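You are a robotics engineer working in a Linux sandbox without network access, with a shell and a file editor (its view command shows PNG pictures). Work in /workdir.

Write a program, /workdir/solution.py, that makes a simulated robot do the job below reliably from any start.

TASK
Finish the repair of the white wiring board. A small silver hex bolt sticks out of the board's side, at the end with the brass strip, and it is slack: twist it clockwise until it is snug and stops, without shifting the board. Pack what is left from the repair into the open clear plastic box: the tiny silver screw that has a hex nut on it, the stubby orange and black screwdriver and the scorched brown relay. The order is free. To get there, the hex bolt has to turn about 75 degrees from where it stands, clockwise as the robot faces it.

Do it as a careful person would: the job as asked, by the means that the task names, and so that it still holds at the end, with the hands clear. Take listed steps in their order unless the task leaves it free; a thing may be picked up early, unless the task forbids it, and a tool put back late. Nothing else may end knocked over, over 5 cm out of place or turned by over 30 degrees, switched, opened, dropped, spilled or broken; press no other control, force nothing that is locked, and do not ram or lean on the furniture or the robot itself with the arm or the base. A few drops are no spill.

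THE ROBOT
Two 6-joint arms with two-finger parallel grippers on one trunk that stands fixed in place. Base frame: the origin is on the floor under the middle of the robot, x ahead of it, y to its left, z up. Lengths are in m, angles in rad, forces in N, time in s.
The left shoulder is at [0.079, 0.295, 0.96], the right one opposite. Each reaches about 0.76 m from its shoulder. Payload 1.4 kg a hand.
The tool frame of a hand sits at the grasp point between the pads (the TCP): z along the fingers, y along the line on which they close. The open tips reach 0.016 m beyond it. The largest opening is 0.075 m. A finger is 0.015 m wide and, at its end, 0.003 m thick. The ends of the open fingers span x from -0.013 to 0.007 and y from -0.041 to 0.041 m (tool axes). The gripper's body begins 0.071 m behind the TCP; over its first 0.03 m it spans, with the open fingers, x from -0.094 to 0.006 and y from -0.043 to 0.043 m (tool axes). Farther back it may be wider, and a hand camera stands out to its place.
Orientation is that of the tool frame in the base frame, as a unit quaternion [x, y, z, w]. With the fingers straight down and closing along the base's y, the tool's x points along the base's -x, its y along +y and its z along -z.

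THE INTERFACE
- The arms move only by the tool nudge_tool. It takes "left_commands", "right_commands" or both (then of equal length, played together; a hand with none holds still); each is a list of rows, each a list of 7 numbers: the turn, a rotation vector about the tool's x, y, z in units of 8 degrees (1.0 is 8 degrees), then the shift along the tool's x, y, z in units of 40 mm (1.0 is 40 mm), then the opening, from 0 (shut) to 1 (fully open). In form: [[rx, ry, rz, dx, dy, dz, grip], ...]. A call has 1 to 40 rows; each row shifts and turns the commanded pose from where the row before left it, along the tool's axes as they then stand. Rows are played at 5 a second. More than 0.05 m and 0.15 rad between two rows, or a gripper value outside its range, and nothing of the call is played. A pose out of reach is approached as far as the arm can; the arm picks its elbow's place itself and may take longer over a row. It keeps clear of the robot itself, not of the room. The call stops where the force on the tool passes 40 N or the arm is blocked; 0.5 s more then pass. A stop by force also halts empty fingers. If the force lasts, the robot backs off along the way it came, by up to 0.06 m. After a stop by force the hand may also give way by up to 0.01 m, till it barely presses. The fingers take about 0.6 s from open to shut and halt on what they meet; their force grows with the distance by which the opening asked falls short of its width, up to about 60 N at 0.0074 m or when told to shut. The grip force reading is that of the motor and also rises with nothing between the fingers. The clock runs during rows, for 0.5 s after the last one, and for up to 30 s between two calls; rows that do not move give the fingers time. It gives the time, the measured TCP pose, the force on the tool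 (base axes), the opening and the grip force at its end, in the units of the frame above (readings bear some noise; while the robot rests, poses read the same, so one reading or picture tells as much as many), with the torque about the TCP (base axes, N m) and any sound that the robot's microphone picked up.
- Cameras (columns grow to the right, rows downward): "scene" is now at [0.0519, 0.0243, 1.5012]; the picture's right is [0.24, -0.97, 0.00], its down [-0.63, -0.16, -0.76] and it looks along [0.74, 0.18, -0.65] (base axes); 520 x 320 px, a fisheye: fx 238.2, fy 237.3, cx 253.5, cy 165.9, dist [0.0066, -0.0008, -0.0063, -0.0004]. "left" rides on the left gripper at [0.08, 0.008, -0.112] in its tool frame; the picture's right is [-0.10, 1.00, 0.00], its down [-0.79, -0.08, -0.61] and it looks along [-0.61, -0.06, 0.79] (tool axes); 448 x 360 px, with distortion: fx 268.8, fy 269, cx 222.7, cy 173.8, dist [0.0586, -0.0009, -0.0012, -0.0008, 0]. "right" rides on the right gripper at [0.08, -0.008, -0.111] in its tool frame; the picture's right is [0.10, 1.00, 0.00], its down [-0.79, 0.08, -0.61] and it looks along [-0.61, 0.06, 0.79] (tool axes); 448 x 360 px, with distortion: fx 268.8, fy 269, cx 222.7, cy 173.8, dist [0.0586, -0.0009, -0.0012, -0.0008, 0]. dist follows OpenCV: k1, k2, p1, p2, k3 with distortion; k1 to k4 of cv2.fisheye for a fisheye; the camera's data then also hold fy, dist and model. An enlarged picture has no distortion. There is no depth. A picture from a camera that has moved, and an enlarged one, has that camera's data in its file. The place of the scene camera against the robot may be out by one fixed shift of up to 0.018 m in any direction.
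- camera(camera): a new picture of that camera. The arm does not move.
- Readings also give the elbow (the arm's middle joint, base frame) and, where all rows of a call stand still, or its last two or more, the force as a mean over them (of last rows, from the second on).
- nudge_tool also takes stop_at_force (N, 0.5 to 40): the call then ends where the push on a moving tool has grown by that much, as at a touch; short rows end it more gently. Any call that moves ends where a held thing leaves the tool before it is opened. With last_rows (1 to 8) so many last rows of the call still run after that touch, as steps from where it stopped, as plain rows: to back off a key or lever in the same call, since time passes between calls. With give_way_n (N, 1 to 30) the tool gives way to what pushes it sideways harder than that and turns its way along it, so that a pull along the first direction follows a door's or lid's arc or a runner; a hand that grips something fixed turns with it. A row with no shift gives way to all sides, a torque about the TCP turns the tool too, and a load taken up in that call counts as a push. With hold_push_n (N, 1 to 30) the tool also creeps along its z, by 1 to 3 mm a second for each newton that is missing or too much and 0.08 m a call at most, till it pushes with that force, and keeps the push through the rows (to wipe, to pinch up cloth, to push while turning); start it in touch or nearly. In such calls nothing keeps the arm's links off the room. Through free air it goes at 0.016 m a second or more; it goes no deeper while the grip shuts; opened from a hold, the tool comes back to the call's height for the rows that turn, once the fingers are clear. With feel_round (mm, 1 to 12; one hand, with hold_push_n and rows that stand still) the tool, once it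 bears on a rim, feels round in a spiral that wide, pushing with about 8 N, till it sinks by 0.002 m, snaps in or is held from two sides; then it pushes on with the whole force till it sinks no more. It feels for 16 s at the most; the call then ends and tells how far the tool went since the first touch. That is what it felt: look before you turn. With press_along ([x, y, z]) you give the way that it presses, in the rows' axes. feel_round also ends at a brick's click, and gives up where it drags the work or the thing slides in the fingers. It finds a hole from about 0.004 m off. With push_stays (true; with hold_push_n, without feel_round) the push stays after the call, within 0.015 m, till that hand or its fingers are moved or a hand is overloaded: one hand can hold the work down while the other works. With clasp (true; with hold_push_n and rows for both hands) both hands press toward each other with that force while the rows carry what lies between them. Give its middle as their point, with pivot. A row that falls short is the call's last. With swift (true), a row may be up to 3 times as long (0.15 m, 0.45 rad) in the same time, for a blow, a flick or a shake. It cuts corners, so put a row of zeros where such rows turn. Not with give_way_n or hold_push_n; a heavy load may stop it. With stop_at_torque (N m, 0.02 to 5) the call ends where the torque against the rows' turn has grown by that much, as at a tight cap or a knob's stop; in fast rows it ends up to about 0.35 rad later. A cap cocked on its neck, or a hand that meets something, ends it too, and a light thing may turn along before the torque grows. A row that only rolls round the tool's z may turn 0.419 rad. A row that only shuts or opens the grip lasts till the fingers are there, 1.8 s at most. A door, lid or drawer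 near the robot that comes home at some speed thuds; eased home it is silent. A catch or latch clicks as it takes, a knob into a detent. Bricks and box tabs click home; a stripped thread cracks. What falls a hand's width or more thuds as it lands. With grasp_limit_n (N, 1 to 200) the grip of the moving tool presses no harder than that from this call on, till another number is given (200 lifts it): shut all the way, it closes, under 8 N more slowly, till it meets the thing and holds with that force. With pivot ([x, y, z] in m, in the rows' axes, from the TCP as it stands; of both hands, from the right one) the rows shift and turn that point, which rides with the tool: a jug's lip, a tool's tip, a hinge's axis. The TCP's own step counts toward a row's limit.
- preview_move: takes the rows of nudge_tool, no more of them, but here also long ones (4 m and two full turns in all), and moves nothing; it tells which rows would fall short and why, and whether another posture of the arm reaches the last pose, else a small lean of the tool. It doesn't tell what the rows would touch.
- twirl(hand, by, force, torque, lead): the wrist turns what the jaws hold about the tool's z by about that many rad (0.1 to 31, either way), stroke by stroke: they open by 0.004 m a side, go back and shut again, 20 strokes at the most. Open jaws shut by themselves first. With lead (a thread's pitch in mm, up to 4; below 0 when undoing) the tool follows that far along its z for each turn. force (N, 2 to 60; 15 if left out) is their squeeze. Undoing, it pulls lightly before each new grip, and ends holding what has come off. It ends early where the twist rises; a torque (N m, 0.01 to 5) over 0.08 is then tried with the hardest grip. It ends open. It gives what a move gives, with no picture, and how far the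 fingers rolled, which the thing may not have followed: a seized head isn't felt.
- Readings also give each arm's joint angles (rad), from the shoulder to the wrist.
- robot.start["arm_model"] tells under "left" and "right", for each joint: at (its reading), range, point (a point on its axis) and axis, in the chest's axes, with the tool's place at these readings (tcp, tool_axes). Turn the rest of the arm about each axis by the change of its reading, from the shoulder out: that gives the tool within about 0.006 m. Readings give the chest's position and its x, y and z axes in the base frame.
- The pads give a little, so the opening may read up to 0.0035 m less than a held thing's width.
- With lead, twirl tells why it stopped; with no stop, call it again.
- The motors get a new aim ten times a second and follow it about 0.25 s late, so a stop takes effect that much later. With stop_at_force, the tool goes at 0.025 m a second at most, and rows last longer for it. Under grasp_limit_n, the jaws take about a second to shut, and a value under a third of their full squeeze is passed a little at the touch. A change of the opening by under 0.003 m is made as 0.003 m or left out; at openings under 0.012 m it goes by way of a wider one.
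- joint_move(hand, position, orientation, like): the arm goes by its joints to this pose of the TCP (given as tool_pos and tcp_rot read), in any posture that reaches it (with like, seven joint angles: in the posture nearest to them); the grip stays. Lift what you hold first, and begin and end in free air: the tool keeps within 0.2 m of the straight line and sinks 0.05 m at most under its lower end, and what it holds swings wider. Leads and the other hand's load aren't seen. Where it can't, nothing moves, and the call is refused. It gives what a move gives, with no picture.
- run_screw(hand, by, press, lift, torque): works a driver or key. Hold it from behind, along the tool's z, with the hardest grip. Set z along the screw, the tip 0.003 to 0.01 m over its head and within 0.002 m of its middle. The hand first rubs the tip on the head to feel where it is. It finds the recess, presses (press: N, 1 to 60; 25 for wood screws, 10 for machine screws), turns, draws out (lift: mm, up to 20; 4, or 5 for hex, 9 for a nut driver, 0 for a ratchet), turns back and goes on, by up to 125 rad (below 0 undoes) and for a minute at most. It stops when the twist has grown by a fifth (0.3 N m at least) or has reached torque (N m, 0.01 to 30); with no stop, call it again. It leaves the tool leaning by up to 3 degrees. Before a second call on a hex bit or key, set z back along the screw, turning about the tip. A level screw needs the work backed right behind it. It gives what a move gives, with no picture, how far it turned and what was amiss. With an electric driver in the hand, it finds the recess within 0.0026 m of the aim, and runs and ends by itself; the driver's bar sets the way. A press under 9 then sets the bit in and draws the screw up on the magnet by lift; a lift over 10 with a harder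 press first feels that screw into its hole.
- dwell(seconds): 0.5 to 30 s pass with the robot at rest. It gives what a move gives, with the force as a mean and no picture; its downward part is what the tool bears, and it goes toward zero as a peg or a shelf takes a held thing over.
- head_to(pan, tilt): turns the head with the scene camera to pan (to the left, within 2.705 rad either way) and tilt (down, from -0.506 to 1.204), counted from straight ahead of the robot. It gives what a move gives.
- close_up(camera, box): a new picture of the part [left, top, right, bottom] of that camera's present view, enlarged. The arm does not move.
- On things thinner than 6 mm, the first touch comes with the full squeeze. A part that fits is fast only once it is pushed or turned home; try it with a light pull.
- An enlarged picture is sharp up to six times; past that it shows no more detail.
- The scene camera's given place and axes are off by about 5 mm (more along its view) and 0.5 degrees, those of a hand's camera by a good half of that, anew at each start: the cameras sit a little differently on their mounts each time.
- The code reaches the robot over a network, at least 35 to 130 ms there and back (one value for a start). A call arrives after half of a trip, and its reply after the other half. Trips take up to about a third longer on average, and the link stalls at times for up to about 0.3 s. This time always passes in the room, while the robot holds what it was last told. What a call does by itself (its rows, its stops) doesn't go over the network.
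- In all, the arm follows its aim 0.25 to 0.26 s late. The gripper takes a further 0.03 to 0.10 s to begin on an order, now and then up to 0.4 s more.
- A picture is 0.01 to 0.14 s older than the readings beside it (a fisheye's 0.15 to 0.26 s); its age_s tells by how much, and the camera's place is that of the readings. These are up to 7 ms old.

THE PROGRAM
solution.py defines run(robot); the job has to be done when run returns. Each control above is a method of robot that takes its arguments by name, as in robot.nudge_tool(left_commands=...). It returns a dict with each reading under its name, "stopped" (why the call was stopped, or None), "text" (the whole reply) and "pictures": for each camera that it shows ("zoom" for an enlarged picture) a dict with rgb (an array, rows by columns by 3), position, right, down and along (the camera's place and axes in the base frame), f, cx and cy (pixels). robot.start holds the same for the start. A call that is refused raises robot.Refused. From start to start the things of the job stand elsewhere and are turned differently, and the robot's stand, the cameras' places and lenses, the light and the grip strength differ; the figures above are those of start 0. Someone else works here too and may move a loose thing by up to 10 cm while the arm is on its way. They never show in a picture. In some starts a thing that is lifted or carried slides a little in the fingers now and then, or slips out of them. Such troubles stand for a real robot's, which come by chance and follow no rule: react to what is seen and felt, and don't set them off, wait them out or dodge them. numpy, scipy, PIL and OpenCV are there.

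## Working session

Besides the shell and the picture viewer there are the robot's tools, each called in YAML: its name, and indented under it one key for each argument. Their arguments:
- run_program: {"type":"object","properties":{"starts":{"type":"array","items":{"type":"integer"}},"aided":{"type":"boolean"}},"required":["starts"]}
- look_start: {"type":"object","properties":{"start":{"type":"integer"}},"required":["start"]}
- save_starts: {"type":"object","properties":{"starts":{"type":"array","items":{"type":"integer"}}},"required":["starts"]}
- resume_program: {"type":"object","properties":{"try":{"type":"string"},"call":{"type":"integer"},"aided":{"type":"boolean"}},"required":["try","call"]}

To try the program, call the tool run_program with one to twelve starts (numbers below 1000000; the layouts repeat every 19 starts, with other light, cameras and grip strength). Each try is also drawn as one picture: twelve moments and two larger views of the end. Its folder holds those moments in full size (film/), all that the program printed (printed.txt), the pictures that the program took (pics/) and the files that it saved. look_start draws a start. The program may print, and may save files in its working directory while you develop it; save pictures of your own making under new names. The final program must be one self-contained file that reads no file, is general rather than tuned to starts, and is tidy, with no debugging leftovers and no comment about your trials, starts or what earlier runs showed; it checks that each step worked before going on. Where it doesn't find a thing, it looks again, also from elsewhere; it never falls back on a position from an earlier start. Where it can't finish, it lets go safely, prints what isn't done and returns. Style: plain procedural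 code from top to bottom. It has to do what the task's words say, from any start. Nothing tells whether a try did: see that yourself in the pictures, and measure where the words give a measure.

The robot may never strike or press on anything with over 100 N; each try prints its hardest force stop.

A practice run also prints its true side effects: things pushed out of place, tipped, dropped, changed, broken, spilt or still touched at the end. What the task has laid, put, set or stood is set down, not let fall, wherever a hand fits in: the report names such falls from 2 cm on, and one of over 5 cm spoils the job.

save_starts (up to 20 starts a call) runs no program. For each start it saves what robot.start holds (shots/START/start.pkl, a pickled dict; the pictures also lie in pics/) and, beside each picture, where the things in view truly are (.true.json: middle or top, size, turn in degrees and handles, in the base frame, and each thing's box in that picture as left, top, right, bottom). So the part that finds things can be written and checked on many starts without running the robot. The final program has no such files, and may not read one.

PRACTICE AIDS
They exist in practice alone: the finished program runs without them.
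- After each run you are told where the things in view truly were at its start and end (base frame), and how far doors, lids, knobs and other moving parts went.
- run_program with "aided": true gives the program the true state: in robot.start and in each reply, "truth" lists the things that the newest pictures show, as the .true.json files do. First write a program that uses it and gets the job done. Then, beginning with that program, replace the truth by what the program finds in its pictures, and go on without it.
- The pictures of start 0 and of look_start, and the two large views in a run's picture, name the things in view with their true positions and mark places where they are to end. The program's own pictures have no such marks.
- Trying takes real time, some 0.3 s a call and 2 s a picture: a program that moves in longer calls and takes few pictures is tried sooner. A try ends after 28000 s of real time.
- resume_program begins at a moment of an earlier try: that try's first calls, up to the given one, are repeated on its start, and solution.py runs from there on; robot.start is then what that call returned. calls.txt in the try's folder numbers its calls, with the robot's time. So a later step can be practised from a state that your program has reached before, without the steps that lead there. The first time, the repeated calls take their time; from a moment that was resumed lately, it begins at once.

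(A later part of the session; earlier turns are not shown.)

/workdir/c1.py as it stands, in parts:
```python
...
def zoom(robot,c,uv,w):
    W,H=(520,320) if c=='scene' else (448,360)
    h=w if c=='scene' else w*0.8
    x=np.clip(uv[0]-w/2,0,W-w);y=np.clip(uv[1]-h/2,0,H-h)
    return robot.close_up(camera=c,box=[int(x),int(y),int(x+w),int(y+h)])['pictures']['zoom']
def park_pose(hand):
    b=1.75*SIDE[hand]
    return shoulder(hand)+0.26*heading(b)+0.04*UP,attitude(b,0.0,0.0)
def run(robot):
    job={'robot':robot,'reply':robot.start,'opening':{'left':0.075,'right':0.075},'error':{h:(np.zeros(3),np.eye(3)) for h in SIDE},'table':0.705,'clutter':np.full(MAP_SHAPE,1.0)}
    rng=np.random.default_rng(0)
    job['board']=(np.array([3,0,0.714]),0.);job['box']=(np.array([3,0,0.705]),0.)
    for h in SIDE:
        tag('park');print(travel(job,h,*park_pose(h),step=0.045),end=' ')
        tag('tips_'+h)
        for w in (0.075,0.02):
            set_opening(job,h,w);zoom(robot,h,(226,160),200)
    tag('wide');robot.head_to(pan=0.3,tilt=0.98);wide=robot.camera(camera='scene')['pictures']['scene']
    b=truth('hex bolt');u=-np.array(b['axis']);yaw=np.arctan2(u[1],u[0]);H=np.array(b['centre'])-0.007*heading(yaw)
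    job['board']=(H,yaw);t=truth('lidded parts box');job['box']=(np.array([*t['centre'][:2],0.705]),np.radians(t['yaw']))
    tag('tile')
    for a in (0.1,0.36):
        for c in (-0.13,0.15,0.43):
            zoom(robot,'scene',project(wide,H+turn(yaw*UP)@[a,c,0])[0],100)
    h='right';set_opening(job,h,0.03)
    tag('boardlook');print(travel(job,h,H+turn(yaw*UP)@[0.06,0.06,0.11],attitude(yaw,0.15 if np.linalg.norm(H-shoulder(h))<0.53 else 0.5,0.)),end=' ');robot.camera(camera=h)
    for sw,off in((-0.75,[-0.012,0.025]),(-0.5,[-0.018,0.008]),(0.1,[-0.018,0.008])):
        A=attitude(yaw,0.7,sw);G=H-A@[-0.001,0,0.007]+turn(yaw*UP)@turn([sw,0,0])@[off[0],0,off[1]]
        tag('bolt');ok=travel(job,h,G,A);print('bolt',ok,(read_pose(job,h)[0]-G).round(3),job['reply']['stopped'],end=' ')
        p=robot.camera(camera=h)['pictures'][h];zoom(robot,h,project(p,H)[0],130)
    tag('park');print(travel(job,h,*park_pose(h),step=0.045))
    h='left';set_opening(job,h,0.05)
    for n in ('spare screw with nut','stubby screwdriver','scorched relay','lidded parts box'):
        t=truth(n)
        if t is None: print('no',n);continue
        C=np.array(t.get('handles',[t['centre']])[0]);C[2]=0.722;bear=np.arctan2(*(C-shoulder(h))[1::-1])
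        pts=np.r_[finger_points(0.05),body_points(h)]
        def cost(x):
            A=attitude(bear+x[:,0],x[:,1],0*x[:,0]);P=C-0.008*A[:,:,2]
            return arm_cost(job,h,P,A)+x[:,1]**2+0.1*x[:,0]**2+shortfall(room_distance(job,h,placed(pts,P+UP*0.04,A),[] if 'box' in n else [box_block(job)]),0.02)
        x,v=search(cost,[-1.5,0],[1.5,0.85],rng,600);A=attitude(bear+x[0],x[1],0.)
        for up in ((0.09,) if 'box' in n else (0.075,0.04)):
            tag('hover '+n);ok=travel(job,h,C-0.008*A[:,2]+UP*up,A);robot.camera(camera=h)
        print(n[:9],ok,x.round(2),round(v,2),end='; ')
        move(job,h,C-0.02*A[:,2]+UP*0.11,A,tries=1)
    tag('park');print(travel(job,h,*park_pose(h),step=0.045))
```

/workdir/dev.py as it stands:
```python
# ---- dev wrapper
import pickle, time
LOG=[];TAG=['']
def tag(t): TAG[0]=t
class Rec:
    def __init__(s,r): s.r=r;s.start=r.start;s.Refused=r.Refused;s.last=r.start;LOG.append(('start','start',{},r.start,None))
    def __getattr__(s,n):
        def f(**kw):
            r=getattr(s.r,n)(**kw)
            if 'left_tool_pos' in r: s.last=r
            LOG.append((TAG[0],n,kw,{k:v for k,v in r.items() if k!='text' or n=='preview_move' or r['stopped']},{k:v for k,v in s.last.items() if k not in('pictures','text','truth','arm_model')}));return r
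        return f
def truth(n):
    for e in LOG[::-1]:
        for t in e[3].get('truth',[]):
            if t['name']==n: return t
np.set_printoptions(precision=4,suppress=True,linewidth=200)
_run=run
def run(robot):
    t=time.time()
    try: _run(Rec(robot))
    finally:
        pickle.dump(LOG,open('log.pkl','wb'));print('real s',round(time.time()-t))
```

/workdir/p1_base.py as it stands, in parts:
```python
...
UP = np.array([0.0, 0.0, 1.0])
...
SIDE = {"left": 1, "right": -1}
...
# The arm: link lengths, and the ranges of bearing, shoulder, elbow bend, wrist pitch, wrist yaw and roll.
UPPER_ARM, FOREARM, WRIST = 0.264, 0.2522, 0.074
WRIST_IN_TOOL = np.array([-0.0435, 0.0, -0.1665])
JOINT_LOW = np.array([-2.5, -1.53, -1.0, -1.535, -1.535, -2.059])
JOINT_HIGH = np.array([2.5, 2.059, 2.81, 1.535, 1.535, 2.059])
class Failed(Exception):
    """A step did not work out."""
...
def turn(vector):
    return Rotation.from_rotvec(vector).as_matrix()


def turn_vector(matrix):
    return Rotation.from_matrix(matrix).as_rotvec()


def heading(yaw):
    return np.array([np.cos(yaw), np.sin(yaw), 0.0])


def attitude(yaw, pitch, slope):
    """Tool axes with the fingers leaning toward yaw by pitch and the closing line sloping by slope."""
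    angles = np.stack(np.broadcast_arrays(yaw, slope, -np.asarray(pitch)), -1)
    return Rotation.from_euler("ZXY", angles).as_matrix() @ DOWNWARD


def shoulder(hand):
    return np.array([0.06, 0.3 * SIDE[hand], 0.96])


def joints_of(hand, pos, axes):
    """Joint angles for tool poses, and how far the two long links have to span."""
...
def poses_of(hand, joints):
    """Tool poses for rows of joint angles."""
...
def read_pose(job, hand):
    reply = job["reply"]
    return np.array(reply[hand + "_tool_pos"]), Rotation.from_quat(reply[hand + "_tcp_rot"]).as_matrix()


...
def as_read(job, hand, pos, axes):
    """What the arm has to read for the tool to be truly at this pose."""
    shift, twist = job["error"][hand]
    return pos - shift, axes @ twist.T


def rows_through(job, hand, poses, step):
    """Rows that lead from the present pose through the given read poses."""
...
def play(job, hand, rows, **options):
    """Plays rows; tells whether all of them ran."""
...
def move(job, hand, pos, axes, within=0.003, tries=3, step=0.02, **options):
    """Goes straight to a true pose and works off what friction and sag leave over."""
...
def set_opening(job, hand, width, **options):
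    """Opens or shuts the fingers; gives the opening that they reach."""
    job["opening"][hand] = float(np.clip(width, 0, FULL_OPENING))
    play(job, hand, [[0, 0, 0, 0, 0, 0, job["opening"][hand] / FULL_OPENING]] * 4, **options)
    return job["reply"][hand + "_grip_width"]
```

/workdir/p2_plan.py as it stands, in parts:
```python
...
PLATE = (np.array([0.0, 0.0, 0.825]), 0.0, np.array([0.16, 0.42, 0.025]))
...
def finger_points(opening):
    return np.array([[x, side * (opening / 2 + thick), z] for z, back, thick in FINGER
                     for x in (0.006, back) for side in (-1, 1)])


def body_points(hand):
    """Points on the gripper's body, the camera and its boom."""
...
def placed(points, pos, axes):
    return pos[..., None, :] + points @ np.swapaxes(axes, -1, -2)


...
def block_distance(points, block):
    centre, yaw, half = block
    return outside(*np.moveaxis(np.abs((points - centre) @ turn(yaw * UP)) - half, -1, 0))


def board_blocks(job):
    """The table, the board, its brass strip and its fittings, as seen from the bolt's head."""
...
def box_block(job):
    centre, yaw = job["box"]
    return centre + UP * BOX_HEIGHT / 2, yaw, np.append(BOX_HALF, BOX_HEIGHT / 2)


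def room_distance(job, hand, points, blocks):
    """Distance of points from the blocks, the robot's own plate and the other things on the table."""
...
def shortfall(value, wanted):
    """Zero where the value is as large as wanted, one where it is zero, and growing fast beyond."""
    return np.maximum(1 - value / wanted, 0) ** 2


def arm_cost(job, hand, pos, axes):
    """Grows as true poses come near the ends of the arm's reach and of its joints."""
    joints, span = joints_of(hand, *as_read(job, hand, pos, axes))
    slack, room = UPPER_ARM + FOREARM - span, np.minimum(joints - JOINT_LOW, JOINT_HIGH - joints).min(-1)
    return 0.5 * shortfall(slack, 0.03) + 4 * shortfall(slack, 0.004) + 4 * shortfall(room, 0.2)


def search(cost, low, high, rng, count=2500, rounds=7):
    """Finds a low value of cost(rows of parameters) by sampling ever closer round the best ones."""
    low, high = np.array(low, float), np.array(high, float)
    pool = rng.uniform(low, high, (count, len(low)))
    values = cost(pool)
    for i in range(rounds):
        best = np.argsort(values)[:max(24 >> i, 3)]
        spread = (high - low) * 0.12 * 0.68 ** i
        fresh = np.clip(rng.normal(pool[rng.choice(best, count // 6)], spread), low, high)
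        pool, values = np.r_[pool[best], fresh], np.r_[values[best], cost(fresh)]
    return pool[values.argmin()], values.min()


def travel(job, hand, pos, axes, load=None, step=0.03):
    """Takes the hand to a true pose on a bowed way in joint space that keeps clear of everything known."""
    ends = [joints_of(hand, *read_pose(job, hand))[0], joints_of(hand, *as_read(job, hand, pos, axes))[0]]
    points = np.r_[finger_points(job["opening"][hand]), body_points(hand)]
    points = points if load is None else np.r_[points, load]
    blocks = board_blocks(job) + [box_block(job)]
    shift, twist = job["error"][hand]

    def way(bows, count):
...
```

View /workdir/v/a.png

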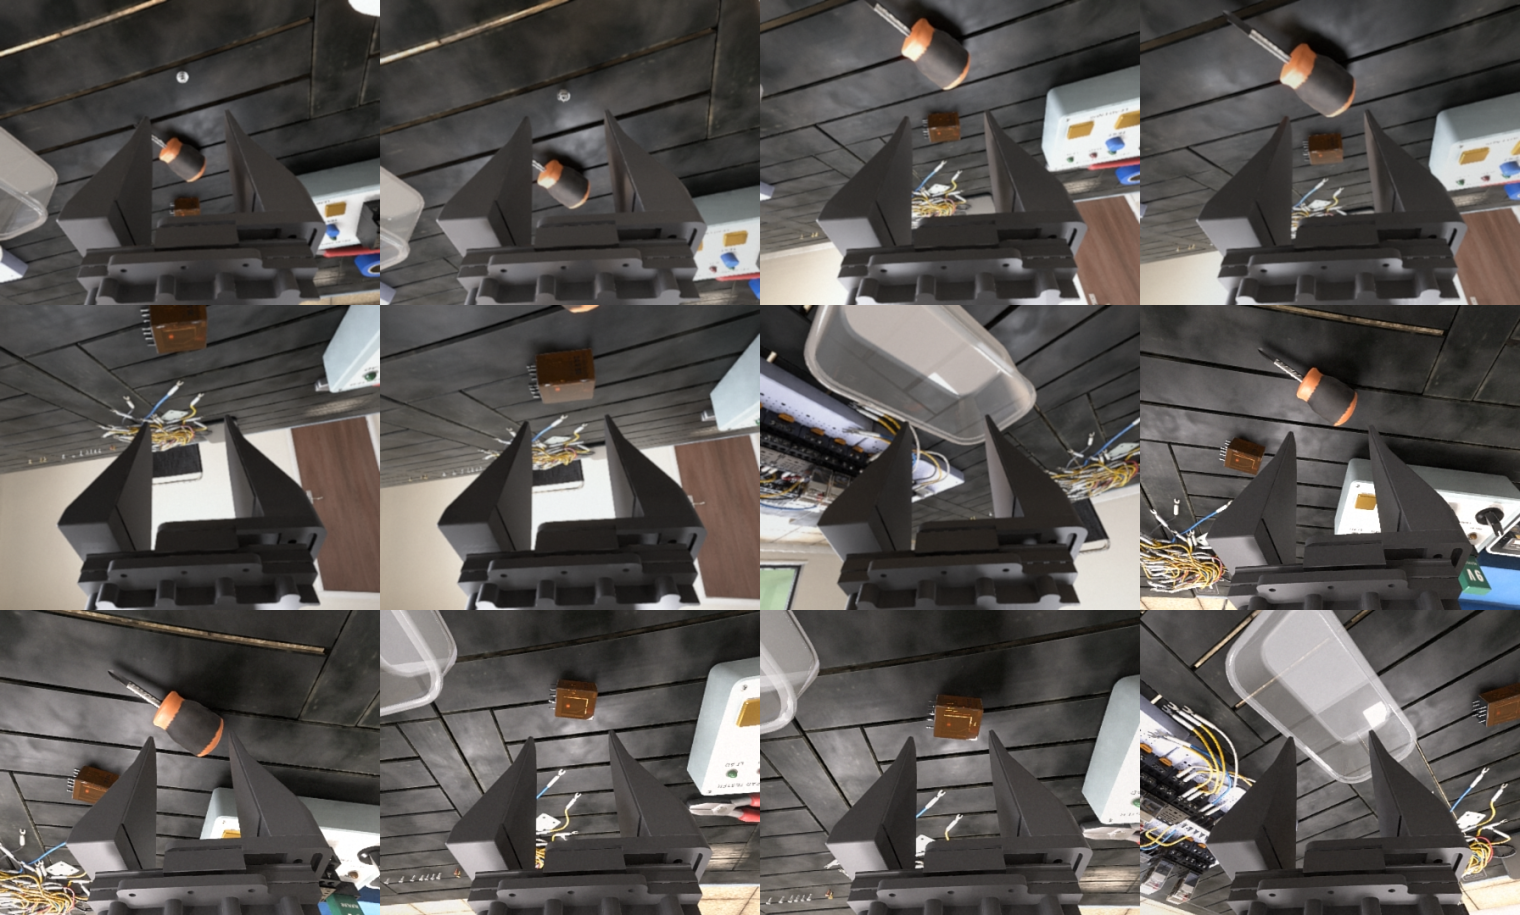

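```bash
cd /workdir; python3 - <<'E'
s=open('p2_plan.py').read()
a=s.index('def arm_cost');b=s.index('def search')
s=s[:a]+'''def arm_cost(job, hand, pos, axes):
    """Grows as true poses come near the ends of the arm's reach and joints, or bring the wrist to the plate."""
    pos, axes = as_read(job, hand, pos, axes)
    joints, span = joints_of(hand, pos, axes)
    slack, room = UPPER_ARM + FOREARM - span, np.minimum(joints - JOINT_LOW, JOINT_HIGH - joints).min(-1)
    wrist = block_distance(pos + axes @ WRIST_IN_TOOL, PLATE) - WRIST_RADIUS
    return (0.5 * shortfall(slack, 0.03) + 4 * shortfall(slack, 0.004) + 4 * shortfall(room, 0.15)
            + 4 * shortfall(wrist, 0.015))


'''+s[b:]
a=s.index('def travel')
s=s[:a]+'''def plan_way(job, hand, pos, axes, load):
    """Read poses of a bowed way in joint space to a true pose, clear of everything known."""
    ends = [joints_of(hand, *read_pose(job, hand))[0], joints_of(hand, *as_read(job, hand, pos, axes))[0]]
    points = np.r_[finger_points(job["opening"][hand]), body_points(hand), load]
    blocks = board_blocks(job) + [box_block(job)]
    shift, twist = job["error"][hand]

    def way(bows, count):
        s = 0.5 - 0.5 * np.cos(np.linspace(0, np.pi, count))[:, None]
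        bow = sum(np.sin((k + 1) * np.pi * s) * bows[:, None, 6 * k:6 * k + 6] / (k + 1) for k in range(3))
        at, at_axes = poses_of(hand, (ends[0] + s * (ends[1] - ends[0]) + bow).reshape(-1, 6))
        gap = room_distance(job, hand, placed(points, at + shift, at_axes @ twist), blocks)
        return at, at_axes, gap, arm_cost(job, hand, at + shift, at_axes @ twist)

    def cost(bow):
        bows = bow + np.r_[np.zeros((1, 18)), np.eye(18) * 0.004]
        gap, strain = way(bows, 26)[2:]
        total = (shortfall(gap, 0.035) + 4 * shortfall(gap, 0.012) + strain).reshape(19, -1).sum(1)
        total = np.log(1 + total + (bows ** 2).sum(1))
        return total[0], (total[1:] - total[0]) / 0.004

    for attempt in range(6):
        first = job["rng"].normal(0, 0.08 * attempt, 18)
        bow = optimize.minimize(cost, first, jac=True, method="L-BFGS-B", options={"maxfun": 50, "ftol": 1e-3}).x
        at, at_axes, gap, strain = way(bow[None], 300)
        if gap.min() > min(gap[0], gap[-1], 0.011) - 0.003 and strain.max() < max(strain[0], strain[-1]) + 3:
            return at, at_axes
    raise Failed("no clear way for the %s hand" % hand)


def travel(job, hand, pos, axes, load=np.zeros((0, 3)), step=0.03):
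    """Takes the hand to a true pose round whatever is in the way."""
    at, at_axes = plan_way(job, hand, pos, axes, load)
    length = np.maximum(np.linalg.norm(np.diff(at, axis=0), axis=1),
                        np.linalg.norm(turn_vector(at_axes[1:] @ at_axes[:-1].swapaxes(1, 2)), axis=1) / 3)
    ease = np.minimum(np.cumsum(length), np.cumsum(length[::-1])[::-1])
    count = np.cumsum(length / np.minimum(0.008 + 0.3 * ease, 0.8 * step))
    marks = np.r_[np.nonzero(np.diff(np.floor(count)))[0] + 1, -1]
    rows = rows_through(job, hand, list(zip(at[marks], at_axes[marks])), step)
    return play(job, hand, rows) and move(job, hand, pos, axes, tries=2)


'''
open('p2_plan.py','w').write(s)
s=open('p1_base.py').read()
s=s.replace("UPPER_ARM, FOREARM, WRIST = 0.264, 0.2522, 0.074","UPPER_ARM, FOREARM, WRIST, WRIST_RADIUS = 0.264, 0.2522, 0.074, 0.042")
open('p1_base.py','w').write(s)
s=open('c1.py').read()
s=s.replace("rng=np.random.default_rng(0)","rng=job['rng']=np.random.default_rng(0)")
a=s.index("    h='right';set_opening");b=s.index("    h='left';set_opening")
s=s[:a]+'''    h='right';set_opening(job,h,0.04)
    tag('boardlook');ok=travel(job,h,H+turn(yaw*UP)@[0.03,0.03,0.11],attitude(yaw,0.15 if np.linalg.norm(H-shoulder(h))<0.53 else 0.45,0.));robot.camera(camera=h)
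    tag('park');travel(job,h,*park_pose(h),step=0.045)
'''+s[b:]
a=s.index("    for h in SIDE:\n");b=s.index("    tag('wide')")
s=s[:a]+'''    for h in SIDE:
        tag('tips_'+h);b=0.2*SIDE[h]
        travel(job,h,shoulder(h)+0.38*heading(b)+0.1*UP,attitude(b,1.05,0.),step=0.045)
        for w in (0.075,0.03):
            set_opening(job,h,w);zoom(robot,h,(226,150),200)
        tag('park');travel(job,h,*park_pose(h),step=0.045)
'''+s[b:]
s=s.replace("(0.075,0.04)","(0.06,)").replace("print(n[:9],ok,x.round(2),round(v,2),end='; ')","ok or print(n,ok)").replace("print(travel(job,h,*park_pose(h),step=0.045))","pass")
open('c1.py','w').write(s)
E
cat p1_base.py p2_plan.py c1.py dev.py > solution.py
```

```text
(no output)
```

run_program:
  starts: [2,4,9,10,11,16]
  aided: true

```text
start 2: the program ran to its end; ended at 78 s after 50 calls; force stops 0; side effects: none; picture: runs/007_start2/film.png
truly, at the start (base frame, m): hex bolt middle [0.326, -0.23, 0.714], turned to 75.0 degrees (shut 0.0, open 1800.0); spare screw with nut middle [0.531, 0.093, 0.712], turned -87.0 degrees; lidded parts box middle [0.579, -0.11, 0.735], turned 167.0 degrees; stubby screwdriver middle [0.607, 0.041, 0.721], turned -141.0 degrees; scorched relay middle [0.711, 0.06, 0.716], turned 64.0 degrees; plug-in relay middle [0.385, -0.288, 0.767], turned 175.0 degrees; plug-in relay middle [0.408, -0.29, 0.767], turned 175.0 degrees; plug-in relay middle [0.431, -0.292, 0.767], turned 175.0 degrees; ninth front relay base middle [0.385, -0.287, 0.739], slid to 0.0 (shut 0.0, open 0.0); eighth front relay base middle [0.408, -0.289, 0.739], slid to 0.0 (shut 0.0, open 0.0); seventh front relay base middle [0.431, -0.291, 0.739], slid to 0.0 (shut 0.0, open 0.0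); yellow wire length middle [0.377, -0.329, 0.744], turned to -0.0 degrees (shut 0.0, open 110.0); yellow wire length middle [0.368, -0.356, 0.757], turned to 0.0 degrees (shut 0.0, open 110.0); black wire length middle [0.4, -0.331, 0.744], turned to -0.1 degrees (shut 0.0, open 110.0); black wire length middle [0.409, -0.331, 0.744], turned to -0.0 degrees (shut 0.0, open 110.0); sixth front relay base middle [0.457, -0.294, 0.738], slid to -0.0 (shut 0.0, open 0.0)
truly, at the end (base frame, m): spare screw with nut middle [0.531, 0.093, 0.712], turned -87.0 degrees; lidded parts box middle [0.579, -0.11, 0.735], turned 167.0 degrees; stubby screwdriver middle [0.607, 0.041, 0.721], turned -141.0 degrees; scorched relay middle [0.711, 0.06, 0.716], turned 64.0 degrees; white wire length middle [0.572, -0.197, 0.711], turned to 0.0 degrees (shut 0.0, open 110.0); half-connected wire middle [0.559, -0.21, 0.723], turned 175.0 degrees; half-connected wire middle [0.584, -0.217, 0.731], turned 175.0 degrees; yellow wire length middle [0.559, -0.204, 0.715], turned to 0.0 degrees (shut 0.0, open 110.0); half-connected wire middle [0.56, -0.22, 0.732], turned 175.0 degrees; half-connected wire middle [0.572, -0.217, 0.729], turned 175.0 degrees; white wire length middle [0.538, -0.196, 0.707], turned to -0.0 degrees (shut 0.0, open 110.0); half-connected wire middle [0.599, -0.214, 0.725], turned 175.0 degrees; yellow wire length middle [0.588, -0.229, 0.74], turned to 0.0 degrees (shut 0.0, open 110.0); yellow wire length middle [0.58, -0.231, 0.742], turned to 0.0 degrees (shut 0.0, open 110.0); white wire length middle [0.578, -0.226, 0.731], turned to -0.0 degrees (shut 0.0, open 110.0); yellow wire length middle [0.587, -0.225, 0.728], turned to -0.0 degrees (shut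 0.0, open 110.0)
truly, parts that move: hex bolt turns from 0 (shut) to 1800 (open) degrees: 75 at the start, 75 to 75 on the way, 75 at the end; ninth front relay base slides from 0 (shut) to 0 (open) mm: 0 at the start, 0 to 0 on the way, 0 at the end; eighth front relay base slides from 0 (shut) to 0 (open) mm: 0 at the start, 0 to 0 on the way, 0 at the end; seventh front relay base slides from 0 (shut) to 0 (open) mm: 0 at the start, 0 to 0 on the way, 0 at the end; yellow wire length turns from 0 (shut) to 110 (open) degrees: -0 at the start, -0 to -0 on the way, -0 at the end; yellow wire length turns from 0 (shut) to 110 (open) degrees: 0 at the start, 0 to 0 on the way, 0 at the end; black wire length turns from 0 (shut) to 110 (open) degrees: -0.1 at the start, -0.1 to -0.1 on the way, -0.1 at the end; black wire length turns from 0 (shut) to 110 (open) degrees: -0 at the start, -0 to -0 on the way, -0 at the end
real s 114

start 4: the program ran to its end; ended at 78 s after 48 calls; force stops 0; side effects: none; picture: runs/007_start4/film.png
truly, at the start (base frame, m): hex bolt middle [0.429, 0.055, 0.714], turned to 75.0 degrees (shut 0.0, open 1800.0); spare screw with nut middle [0.318, 0.464, 0.712], turned 90.0 degrees; lidded parts box middle [0.496, 0.338, 0.735], turned 86.0 degrees; stubby screwdriver middle [0.402, 0.545, 0.721], turned 123.0 degrees; scorched relay middle [0.5, 0.531, 0.716], turned 109.0 degrees; lid middle [0.144, 0.593, 0.723], turned 130.0 degrees; right brass pad middle [0.423, 0.651, 0.749], slid to 0.0 (shut 0.0, open 0.0); left brass pad middle [0.395, 0.684, 0.749], slid to 0.0 (shut 0.0, open 0.0); white wire length middle [0.556, 0.228, 0.707], turned to -0.0 degrees (shut 0.0, open 110.0); yellow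 wire length middle [0.555, 0.213, 0.707], turned to -0.0 degrees (shut 0.0, open 110.0); half-connected wire middle [0.581, 0.232, 0.723], turned -140.0 degrees; half-connected wire middle [0.588, 0.225, 0.732], turned -140.0 degrees; tester relay base middle [0.394, 0.739, 0.76], slid to 0.0 (shut 0.0, open 0.0); half-connected wire middle [0.595, 0.237, 0.729], turned -140.0 degrees; relay tester middle [0.402, 0.729, 0.726], turned 130.0 degrees
truly, at the end (base frame, m): spare screw with nut middle [0.318, 0.464, 0.712], turned 90.0 degrees; lidded parts box middle [0.496, 0.338, 0.735], turned 86.0 degrees; stubby screwdriver middle [0.483, 0.484, 0.721], turned 118.0 degrees; scorched relay middle [0.5, 0.531, 0.716], turned 109.0 degrees; half-connected wire middle [0.604, 0.244, 0.731], turned -140.0 degrees; white wire length middle [0.581, 0.25, 0.711], turned to 0.0 degrees (shut 0.0, open 110.0); half-connected wire middle [0.581, 0.232, 0.723], turned -140.0 degrees; half-connected wire middle [0.588, 0.225, 0.732], turned -140.0 degrees; half-connected wire middle [0.595, 0.237, 0.729], turned -140.0 degrees; yellow wire length middle [0.576, 0.236, 0.715], turned to 0.0 degrees (shut 0.0, open 110.0); yellow wire length middle [0.615, 0.238, 0.74], turned to 0.0 degrees (shut 0.0, open 110.0); yellow wire length middle [0.611, 0.231, 0.742], turned to 0.0 degrees (shut 0.0, open 110.0); white wire length middle [0.556, 0.228, 0.707], turned to -0.0 degrees (shut 0.0, open 110.0); white wire length middle [0.605, 0.234, 0.731], turned to -0.0 degrees (shut 0.0, open 110.0); yellow wire length middle [0.612, 0.241, 0.728], turned to -0.0 degrees (shut 0.0, open 110.0); blue wire length middle [0.573, 0.205, 0.725], turned to 0.0 degrees (shut 0.0, open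 110.0)
truly, parts that move: hex bolt turns from 0 (shut) to 1800 (open) degrees: 75 at the start, 75 to 75 on the way, 75 at the end; right brass pad slides from 0 (shut) to 0 (open) mm: 0 at the start, 0 to 0 on the way, 0 at the end; left brass pad slides from 0 (shut) to 0 (open) mm: 0 at the start, 0 to 0 on the way, 0 at the end; white wire length turns from 0 (shut) to 110 (open) degrees: -0 at the start, -0 to -0 on the way, -0 at the end; yellow wire length turns from 0 (shut) to 110 (open) degrees: -0 at the start, -0 to -0 on the way, 0 at the end; tester relay base slides from 0 (shut) to 0 (open) mm: 0 at the start, 0 to 0 on the way, 0 at the end; yellow wire length turns from 0 (shut) to 110 (open) degrees: 0 at the start, 0 to 0 on the way, 0 at the end; blue wire length turns from 0 (shut) to 110 (open) degrees: -0 at the start, -0 to -0 on the way, 0 at the end
real s 153

start 9: the program ran to its end; ended at 80 s after 49 calls; force stops 0; side effects: none; picture: runs/007_start9/film.png
truly, at the start (base frame, m): hex bolt middle [0.341, 0.035, 0.714], turned to 75.0 degrees (shut 0.0, open 1800.0); lidded parts box middle [0.417, 0.264, 0.735], turned -144.0 degrees; stubby screwdriver middle [0.399, 0.379, 0.721], turned 46.0 degrees; scorched relay middle [0.419, 0.51, 0.716], turned 108.0 degrees; plug-in relay middle [0.423, 0.033, 0.767], turned -141.0 degrees; plug-in relay middle [0.441, 0.048, 0.767], turned -141.0 degrees; ninth front relay base middle [0.423, 0.033, 0.739], slid to 0.0 (shut 0.0, open 0.0); plug-in relay middle [0.459, 0.062, 0.767], turned -141.0 degrees; yellow wire length middle [0.458, -0.027, 0.757], turned to 0.0 degrees (shut 0.0, open 110.0); yellow wire length middle [0.446, -0.002, 0.744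], turned to -0.0 degrees (shut 0.0, open 110.0); eighth front relay base middle [0.441, 0.048, 0.739], slid to 0.0 (shut 0.0, open 0.0); black wire length middle [0.464, 0.013, 0.744], turned to -0.1 degrees (shut 0.0, open 110.0); black wire length middle [0.476, -0.013, 0.753], turned to -0.0 degrees (shut 0.0, open 110.0); yellow wire length middle [0.486, -0.047, 0.767], turned to 0.0 degrees (shut 0.0, open 110.0); black wire length middle [0.46, -0.005, 0.734], turned to 0.0 degrees (shut 0.0, open 110.0); black wire length middle [0.471, 0.018, 0.744], turned to -0.0 degrees (shut 0.0, open 110.0)
truly, at the end (base frame, m): spare screw with nut middle [0.222, 0.398, 0.712], turned -176.0 degrees; lidded parts box middle [0.417, 0.264, 0.735], turned -144.0 degrees; stubby screwdriver middle [0.399, 0.379, 0.721], turned 46.0 degrees; scorched relay middle [0.419, 0.51, 0.716], turned 108.0 degrees; half-connected wire middle [0.503, 0.203, 0.732], turned -141.0 degrees; half-connected wire middle [0.496, 0.21, 0.723], turned -141.0 degrees; half-connected wire middle [0.518, 0.222, 0.731], turned -141.0 degrees; half-connected wire middle [0.51, 0.214, 0.729], turned -141.0 degrees; yellow wire length middle [0.491, 0.214, 0.715], turned to 0.0 degrees (shut 0.0, open 110.0); white wire length middle [0.471, 0.206, 0.707], turned to -0.0 degrees (shut 0.0, open 110.0); yellow wire length middle [0.525, 0.209, 0.742], turned to 0.0 degrees (shut 0.0, open 110.0); white wire length middle [0.496, 0.228, 0.711], turned to 0.0 degrees (shut 0.0, open 110.0); blue wire length middle [0.487, 0.183, 0.725], turned to 0.0 degrees (shut 0.0, open 110.0); yellow wire length middle [0.53, 0.216, 0.74], turned to 0.0 degrees (shut 0.0, open 110.0); white wire length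 middle [0.52, 0.211, 0.731], turned to -0.0 degrees (shut 0.0, open 110.0); yellow wire length middle [0.469, 0.192, 0.707], turned to -0.0 degrees (shut 0.0, open 110.0)
truly, parts that move: hex bolt turns from 0 (shut) to 1800 (open) degrees: 75 at the start, 75 to 75 on the way, 75 at the end; ninth front relay base slides from 0 (shut) to 0 (open) mm: 0 at the start, 0 to 0 on the way, 0 at the end; yellow wire length turns from 0 (shut) to 110 (open) degrees: 0 at the start, 0 to 0 on the way, 0 at the end; yellow wire length turns from 0 (shut) to 110 (open) degrees: -0 at the start, -0 to -0 on the way, -0 at the end; eighth front relay base slides from 0 (shut) to 0 (open) mm: 0 at the start, 0 to 0 on the way, 0 at the end; black wire length turns from 0 (shut) to 110 (open) degrees: -0.1 at the start, -0.1 to -0.1 on the way, -0.1 at the end; black wire length turns from 0 (shut) to 110 (open) degrees: -0 at the start, -0 to -0 on the way, -0 at the end; yellow wire length turns from 0 (shut) to 110 (open) degrees: 0 at the start, 0 to 0 on the way, 0 at the end
real s 158

start 10: the program ran to its end; ended at 75 s after 46 calls; force stops 0; side effects: none; picture: runs/007_start10/film.png
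truly, at the start (base frame, m): hex bolt middle [0.343, 0.141, 0.714], turned to 75.0 degrees (shut 0.0, open 1800.0); lidded parts box middle [0.352, 0.428, 0.735], turned 40.0 degrees; scorched relay middle [0.36, 0.622, 0.716], turned 115.0 degrees; plug-in relay middle [0.425, 0.15, 0.767], turned -134.0 degrees; plug-in relay middle [0.441, 0.166, 0.767], turned -134.0 degrees; plug-in relay middle [0.457, 0.183, 0.767], turned -134.0 degrees; yellow wire length middle [0.467, 0.094, 0.757], turned to 0.0 degrees (shut 0.0, open 110.0); blue wire length middle [0.469, 0.307, 0.725], turned to 0.0 degrees (shut 0.0, open 110.0); half-connected wire middle [0.482, 0.329, 0.732], turned -134.0 degrees; yellow wire length middle [0.473, 0.299, 0.725], turned to 0.0 degrees (shut 0.0, open 110.0); half-connected wire middle [0.474, 0.334, 0.723], turned -134.0 degrees; yellow wire length middle [0.45, 0.313, 0.707], turned to -0.0 degrees (shut 0.0, open 110.0); white wire length middle [0.45, 0.327, 0.707], turned to -0.0 degrees (shut 0.0, open 110.0); yellow wire length middle [0.456, 0.306, 0.709], turned to -0.0 degrees (shut 0.0, open 110.0); yellow wire length middle [0.451, 0.118, 0.744], turned to -0.0 degrees (shut 0.0, open 110.0); plug-in relay middle [0.514, 0.243, 0.767], turned -134.0 degrees
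truly, at the end (base frame, m): lidded parts box middle [0.352, 0.428, 0.735], turned 40.0 degrees; stubby screwdriver middle [0.219, 0.604, 0.721], turned -32.0 degrees; scorched relay middle [0.36, 0.622, 0.716], turned 115.0 degrees; white wire length middle [0.472, 0.352, 0.711], turned to 0.0 degrees (shut 0.0, open 110.0); half-connected wire middle [0.474, 0.334, 0.723], turned -134.0 degrees; half-connected wire middle [0.482, 0.329, 0.732], turned -134.0 degrees; half-connected wire middle [0.495, 0.349, 0.731], turned -134.0 degrees; yellow wire length middle [0.469, 0.338, 0.715], turned to 0.0 degrees (shut 0.0, open 110.0); white wire length middle [0.45, 0.327, 0.707], turned to -0.0 degrees (shut 0.0, open 110.0); half-connected wire middle [0.488, 0.34, 0.729], turned -134.0 degrees; half-connected wire middle [0.502, 0.363, 0.725], turned -134.0 degrees; yellow wire length middle [0.504, 0.337, 0.742], turned to 0.0 degrees (shut 0.0, open 110.0); yellow wire length middle [0.508, 0.344, 0.74], turned to 0.0 degrees (shut 0.0, open 110.0); yellow wire length middle [0.45, 0.313, 0.707], turned to -0.0 degrees (shut 0.0, open 110.0); white wire length middle [0.498, 0.339, 0.731], turned to -0.0 degrees (shut 0.0, open 110.0); blue wire length middle [0.469, 0.307, 0.725], turned to 0.0 degrees (shut 0.0, open 110.0)
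truly, parts that move: hex bolt turns from 0 (shut) to 1800 (open) degrees: 75 at the start, 75 to 75 on the way, 75 at the end; yellow wire length turns from 0 (shut) to 110 (open) degrees: 0 at the start, 0 to 0 on the way, 0 at the end; blue wire length turns from 0 (shut) to 110 (open) degrees: 0 at the start, 0 to 0 on the way, 0 at the end; yellow wire length turns from 0 (shut) to 110 (open) degrees: 0 at the start, 0 to 0 on the way, 0 at the end; yellow wire length turns from 0 (shut) to 110 (open) degrees: -0 at the start, -0 to -0 on the way, -0 at the end; white wire length turns from 0 (shut) to 110 (open) degrees: -0 at the start, -0 to -0 on the way, -0 at the end; yellow wire length turns from 0 (shut) to 110 (open) degrees: -0 at the start, -0 to -0 on the way, -0 at the end; yellow wire length turns from 0 (shut) to 110 (open) degrees: -0 at the start, -0 to -0 on the way, -0 at the end
no spare screw with nut
real s 139

start 11: the program ran to its end; ended at 78 s after 50 calls; force stops 0; side effects: none; picture: runs/007_start11/film.png
truly, at the start (base frame, m): hex bolt middle [0.589, -0.327, 0.714], turned to 75.0 degrees (shut 0.0, open 1800.0); spare screw with nut middle [0.423, 0.064, 0.712], turned 154.0 degrees; lidded parts box middle [0.533, -0.001, 0.735], turned 75.0 degrees; stubby screwdriver middle [0.482, 0.141, 0.721], turned 54.0 degrees; scorched relay middle [0.596, 0.154, 0.716], turned 116.0 degrees; lid middle [0.235, 0.168, 0.723], turned 137.0 degrees; tester dial middle [0.402, 0.356, 0.757], turned to 0.0 degrees (shut 0.0, open 80.0); left brass pad middle [0.471, 0.292, 0.749], slid to 0.0 (shut 0.0, open 0.0); right brass pad middle [0.503, 0.263, 0.749], slid to 0.0 (shut 0.0, open 0.0); tester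 relay base middle [0.463, 0.346, 0.76], slid to 0.0 (shut 0.0, open 0.0); cross-head screwdriver middle [0.181, 0.394, 0.719], turned 137.0 degrees; test button middle [0.5, 0.32, 0.752], slid to -0.0 (shut 0.0, open 0.003); nine volt battery middle [0.451, 0.406, 0.773], turned 137.0 degrees; relay tester middle [0.472, 0.338, 0.726], turned 137.0 degrees; battery holder middle [0.451, 0.406, 0.753], slid to 0.0 (shut 0.0, open 0.0); plug-in relay middle [0.328, 0.417, 0.718], turned 97.0 degrees
truly, at the end (base frame, m): hex bolt middle [0.589, -0.327, 0.714], turned to 75.0 degrees (shut 0.0, open 1800.0); spare screw with nut middle [0.423, 0.064, 0.712], turned 154.0 degrees; lidded parts box middle [0.533, -0.001, 0.735], turned 75.0 degrees; stubby screwdriver middle [0.482, 0.141, 0.721], turned 54.0 degrees; scorched relay middle [0.596, 0.154, 0.716], turned 116.0 degrees; white wire length middle [0.692, -0.139, 0.707], turned to -0.0 degrees (shut 0.0, open 110.0); white wire length middle [0.714, -0.113, 0.711], turned to 0.0 degrees (shut 0.0, open 110.0); yellow wire length middle [0.711, -0.128, 0.715], turned to 0.0 degrees (shut 0.0, open 110.0); half-connected wire middle [0.716, -0.132, 0.723], turned -133.0 degrees; half-connected wire middle [0.724, -0.137, 0.732], turned -133.0 degrees; yellow wire length middle [0.692, -0.153, 0.707], turned to -0.0 degrees (shut 0.0, open 110.0); half-connected wire middle [0.737, -0.116, 0.731], turned -132.0 degrees; half-connected wire middle [0.73, -0.125, 0.729], turned -133.0 degrees; half-connected wire middle [0.744, -0.102, 0.725], turned -133.0 degrees; yellow wire length middle [0.698, -0.16, 0.709], turned to -0.0 degrees (shut 0.0, open 110.0); blue wire length middle [0.712, -0.159, 0.725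], turned to 0.0 degrees (shut 0.0, open 110.0)
truly, parts that move: hex bolt turns from 0 (shut) to 1800 (open) degrees: 75 at the start, 75 to 75 on the way, 75 at the end; tester dial turns from 0 (shut) to 80 (open) degrees: 0 at the start, 0 to 0 on the way, 0 at the end; left brass pad slides from 0 (shut) to 0 (open) mm: 0 at the start, 0 to 0 on the way, 0 at the end; right brass pad slides from 0 (shut) to 0 (open) mm: 0 at the start, 0 to 0 on the way, 0 at the end; tester relay base slides from 0 (shut) to 0 (open) mm: 0 at the start, 0 to 0 on the way, 0 at the end; test button slides from 0 (shut) to 3 (open) mm: -0 at the start, -0 to -0 on the way, -0 at the end; battery holder slides from 0 (shut) to 0 (open) mm: 0 at the start, 0 to 0 on the way, 0 at the end; top drawer slides from 0 (shut) to 304 (open) mm: 0 at the start, 0 to 0 on the way, 0 at the end
real s 116

start 16: the program ran to its end; ended at 83 s after 50 calls; force stops 0; side effects: none; picture: runs/007_start16/film.png
truly, at the start (base frame, m): hex bolt middle [0.639, -0.236, 0.714], turned to 75.0 degrees (shut 0.0, open 1800.0); spare screw with nut middle [0.497, 0.158, 0.712], turned -174.0 degrees; lidded parts box middle [0.657, 0.04, 0.735], turned 33.0 degrees; stubby screwdriver middle [0.64, 0.191, 0.721], turned -139.0 degrees; scorched relay middle [0.703, 0.241, 0.716], turned 110.0 degrees; lid middle [0.346, 0.298, 0.723], turned 131.0 degrees; cross-head screwdriver middle [0.32, 0.529, 0.719], turned 131.0 degrees; tester dial middle [0.534, 0.464, 0.757], turned to 0.0 degrees (shut 0.0, open 80.0); tester relay base middle [0.594, 0.447, 0.76], slid to 0.0 (shut 0.0, open 0.0); relay tester middle [0.602, 0.438, 0.726], turned 131.0 degrees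; plug-in relay middle [0.468, 0.534, 0.718], turned 90.0 degrees; nine volt battery middle [0.589, 0.508, 0.773], turned 131.0 degrees; battery holder middle [0.589, 0.508, 0.753], slid to 0.0 (shut 0.0, open 0.0); plug-in relay middle [0.495, 0.56, 0.718], turned 90.0 degrees
truly, at the end (base frame, m): spare screw with nut middle [0.497, 0.158, 0.712], turned -174.0 degrees; lidded parts box middle [0.657, 0.04, 0.735], turned 33.0 degrees; stubby screwdriver middle [0.64, 0.191, 0.721], turned -139.0 degrees; scorched relay middle [0.703, 0.241, 0.716], turned 110.0 degrees; white wire length middle [0.764, -0.061, 0.707], turned to -0.0 degrees (shut 0.0, open 110.0); white wire length middle [0.789, -0.038, 0.711], turned to 0.0 degrees (shut 0.0, open 110.0); yellow wire length middle [0.784, -0.053, 0.715], turned to 0.0 degrees (shut 0.0, open 110.0); half-connected wire middle [0.789, -0.057, 0.723], turned -139.0 degrees; half-connected wire middle [0.796, -0.063, 0.732], turned -139.0 degrees; yellow wire length middle [0.763, -0.076, 0.707], turned to -0.0 degrees (shut 0.0, open 110.0); half-connected wire middle [0.803, -0.052, 0.729], turned -139.0 degrees; half-connected wire middle [0.811, -0.044, 0.731], turned -139.0 degrees; yellow wire length middle [0.767, -0.083, 0.709], turned to -0.0 degrees (shut 0.0, open 110.0); half-connected wire middle [0.819, -0.031, 0.725], turned -139.0 degrees; blue wire length middle [0.781, -0.083, 0.725], turned to 0.0 degrees (shut 0.0, open 110.0); white wire length middle [0.813, -0.055, 0.731], turned to -0.0 degrees (shut 0.0, open 110.0)
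truly, parts that move: hex bolt turns from 0 (shut) to 1800 (open) degrees: 75 at the start, 75 to 75 on the way, 75 at the end; tester dial turns from 0 (shut) to 80 (open) degrees: 0 at the start, 0 to 0 on the way, 0 at the end; tester relay base slides from 0 (shut) to 0 (open) mm: 0 at the start, 0 to 0 on the way, 0 at the end; battery holder slides from 0 (shut) to 0 (open) mm: 0 at the start, 0 to 0 on the way, 0 at the end; top drawer slides from 0 (shut) to 304 (open) mm: 0 at the start, 0 to 0 on the way, 0 at the end; yellow wire length turns from 0 (shut) to 110 (open) degrees: 0 at the start, 0 to 0 on the way, 0 at the end; ninth front relay base slides from 0 (shut) to 0 (open) mm: 0 at the start, 0 to 0 on the way, 0 at the end; yellow wire length turns from 0 (shut) to 110 (open) degrees: -0 at the start, -0 to -0 on the way, -0 at the end
real s 121
```

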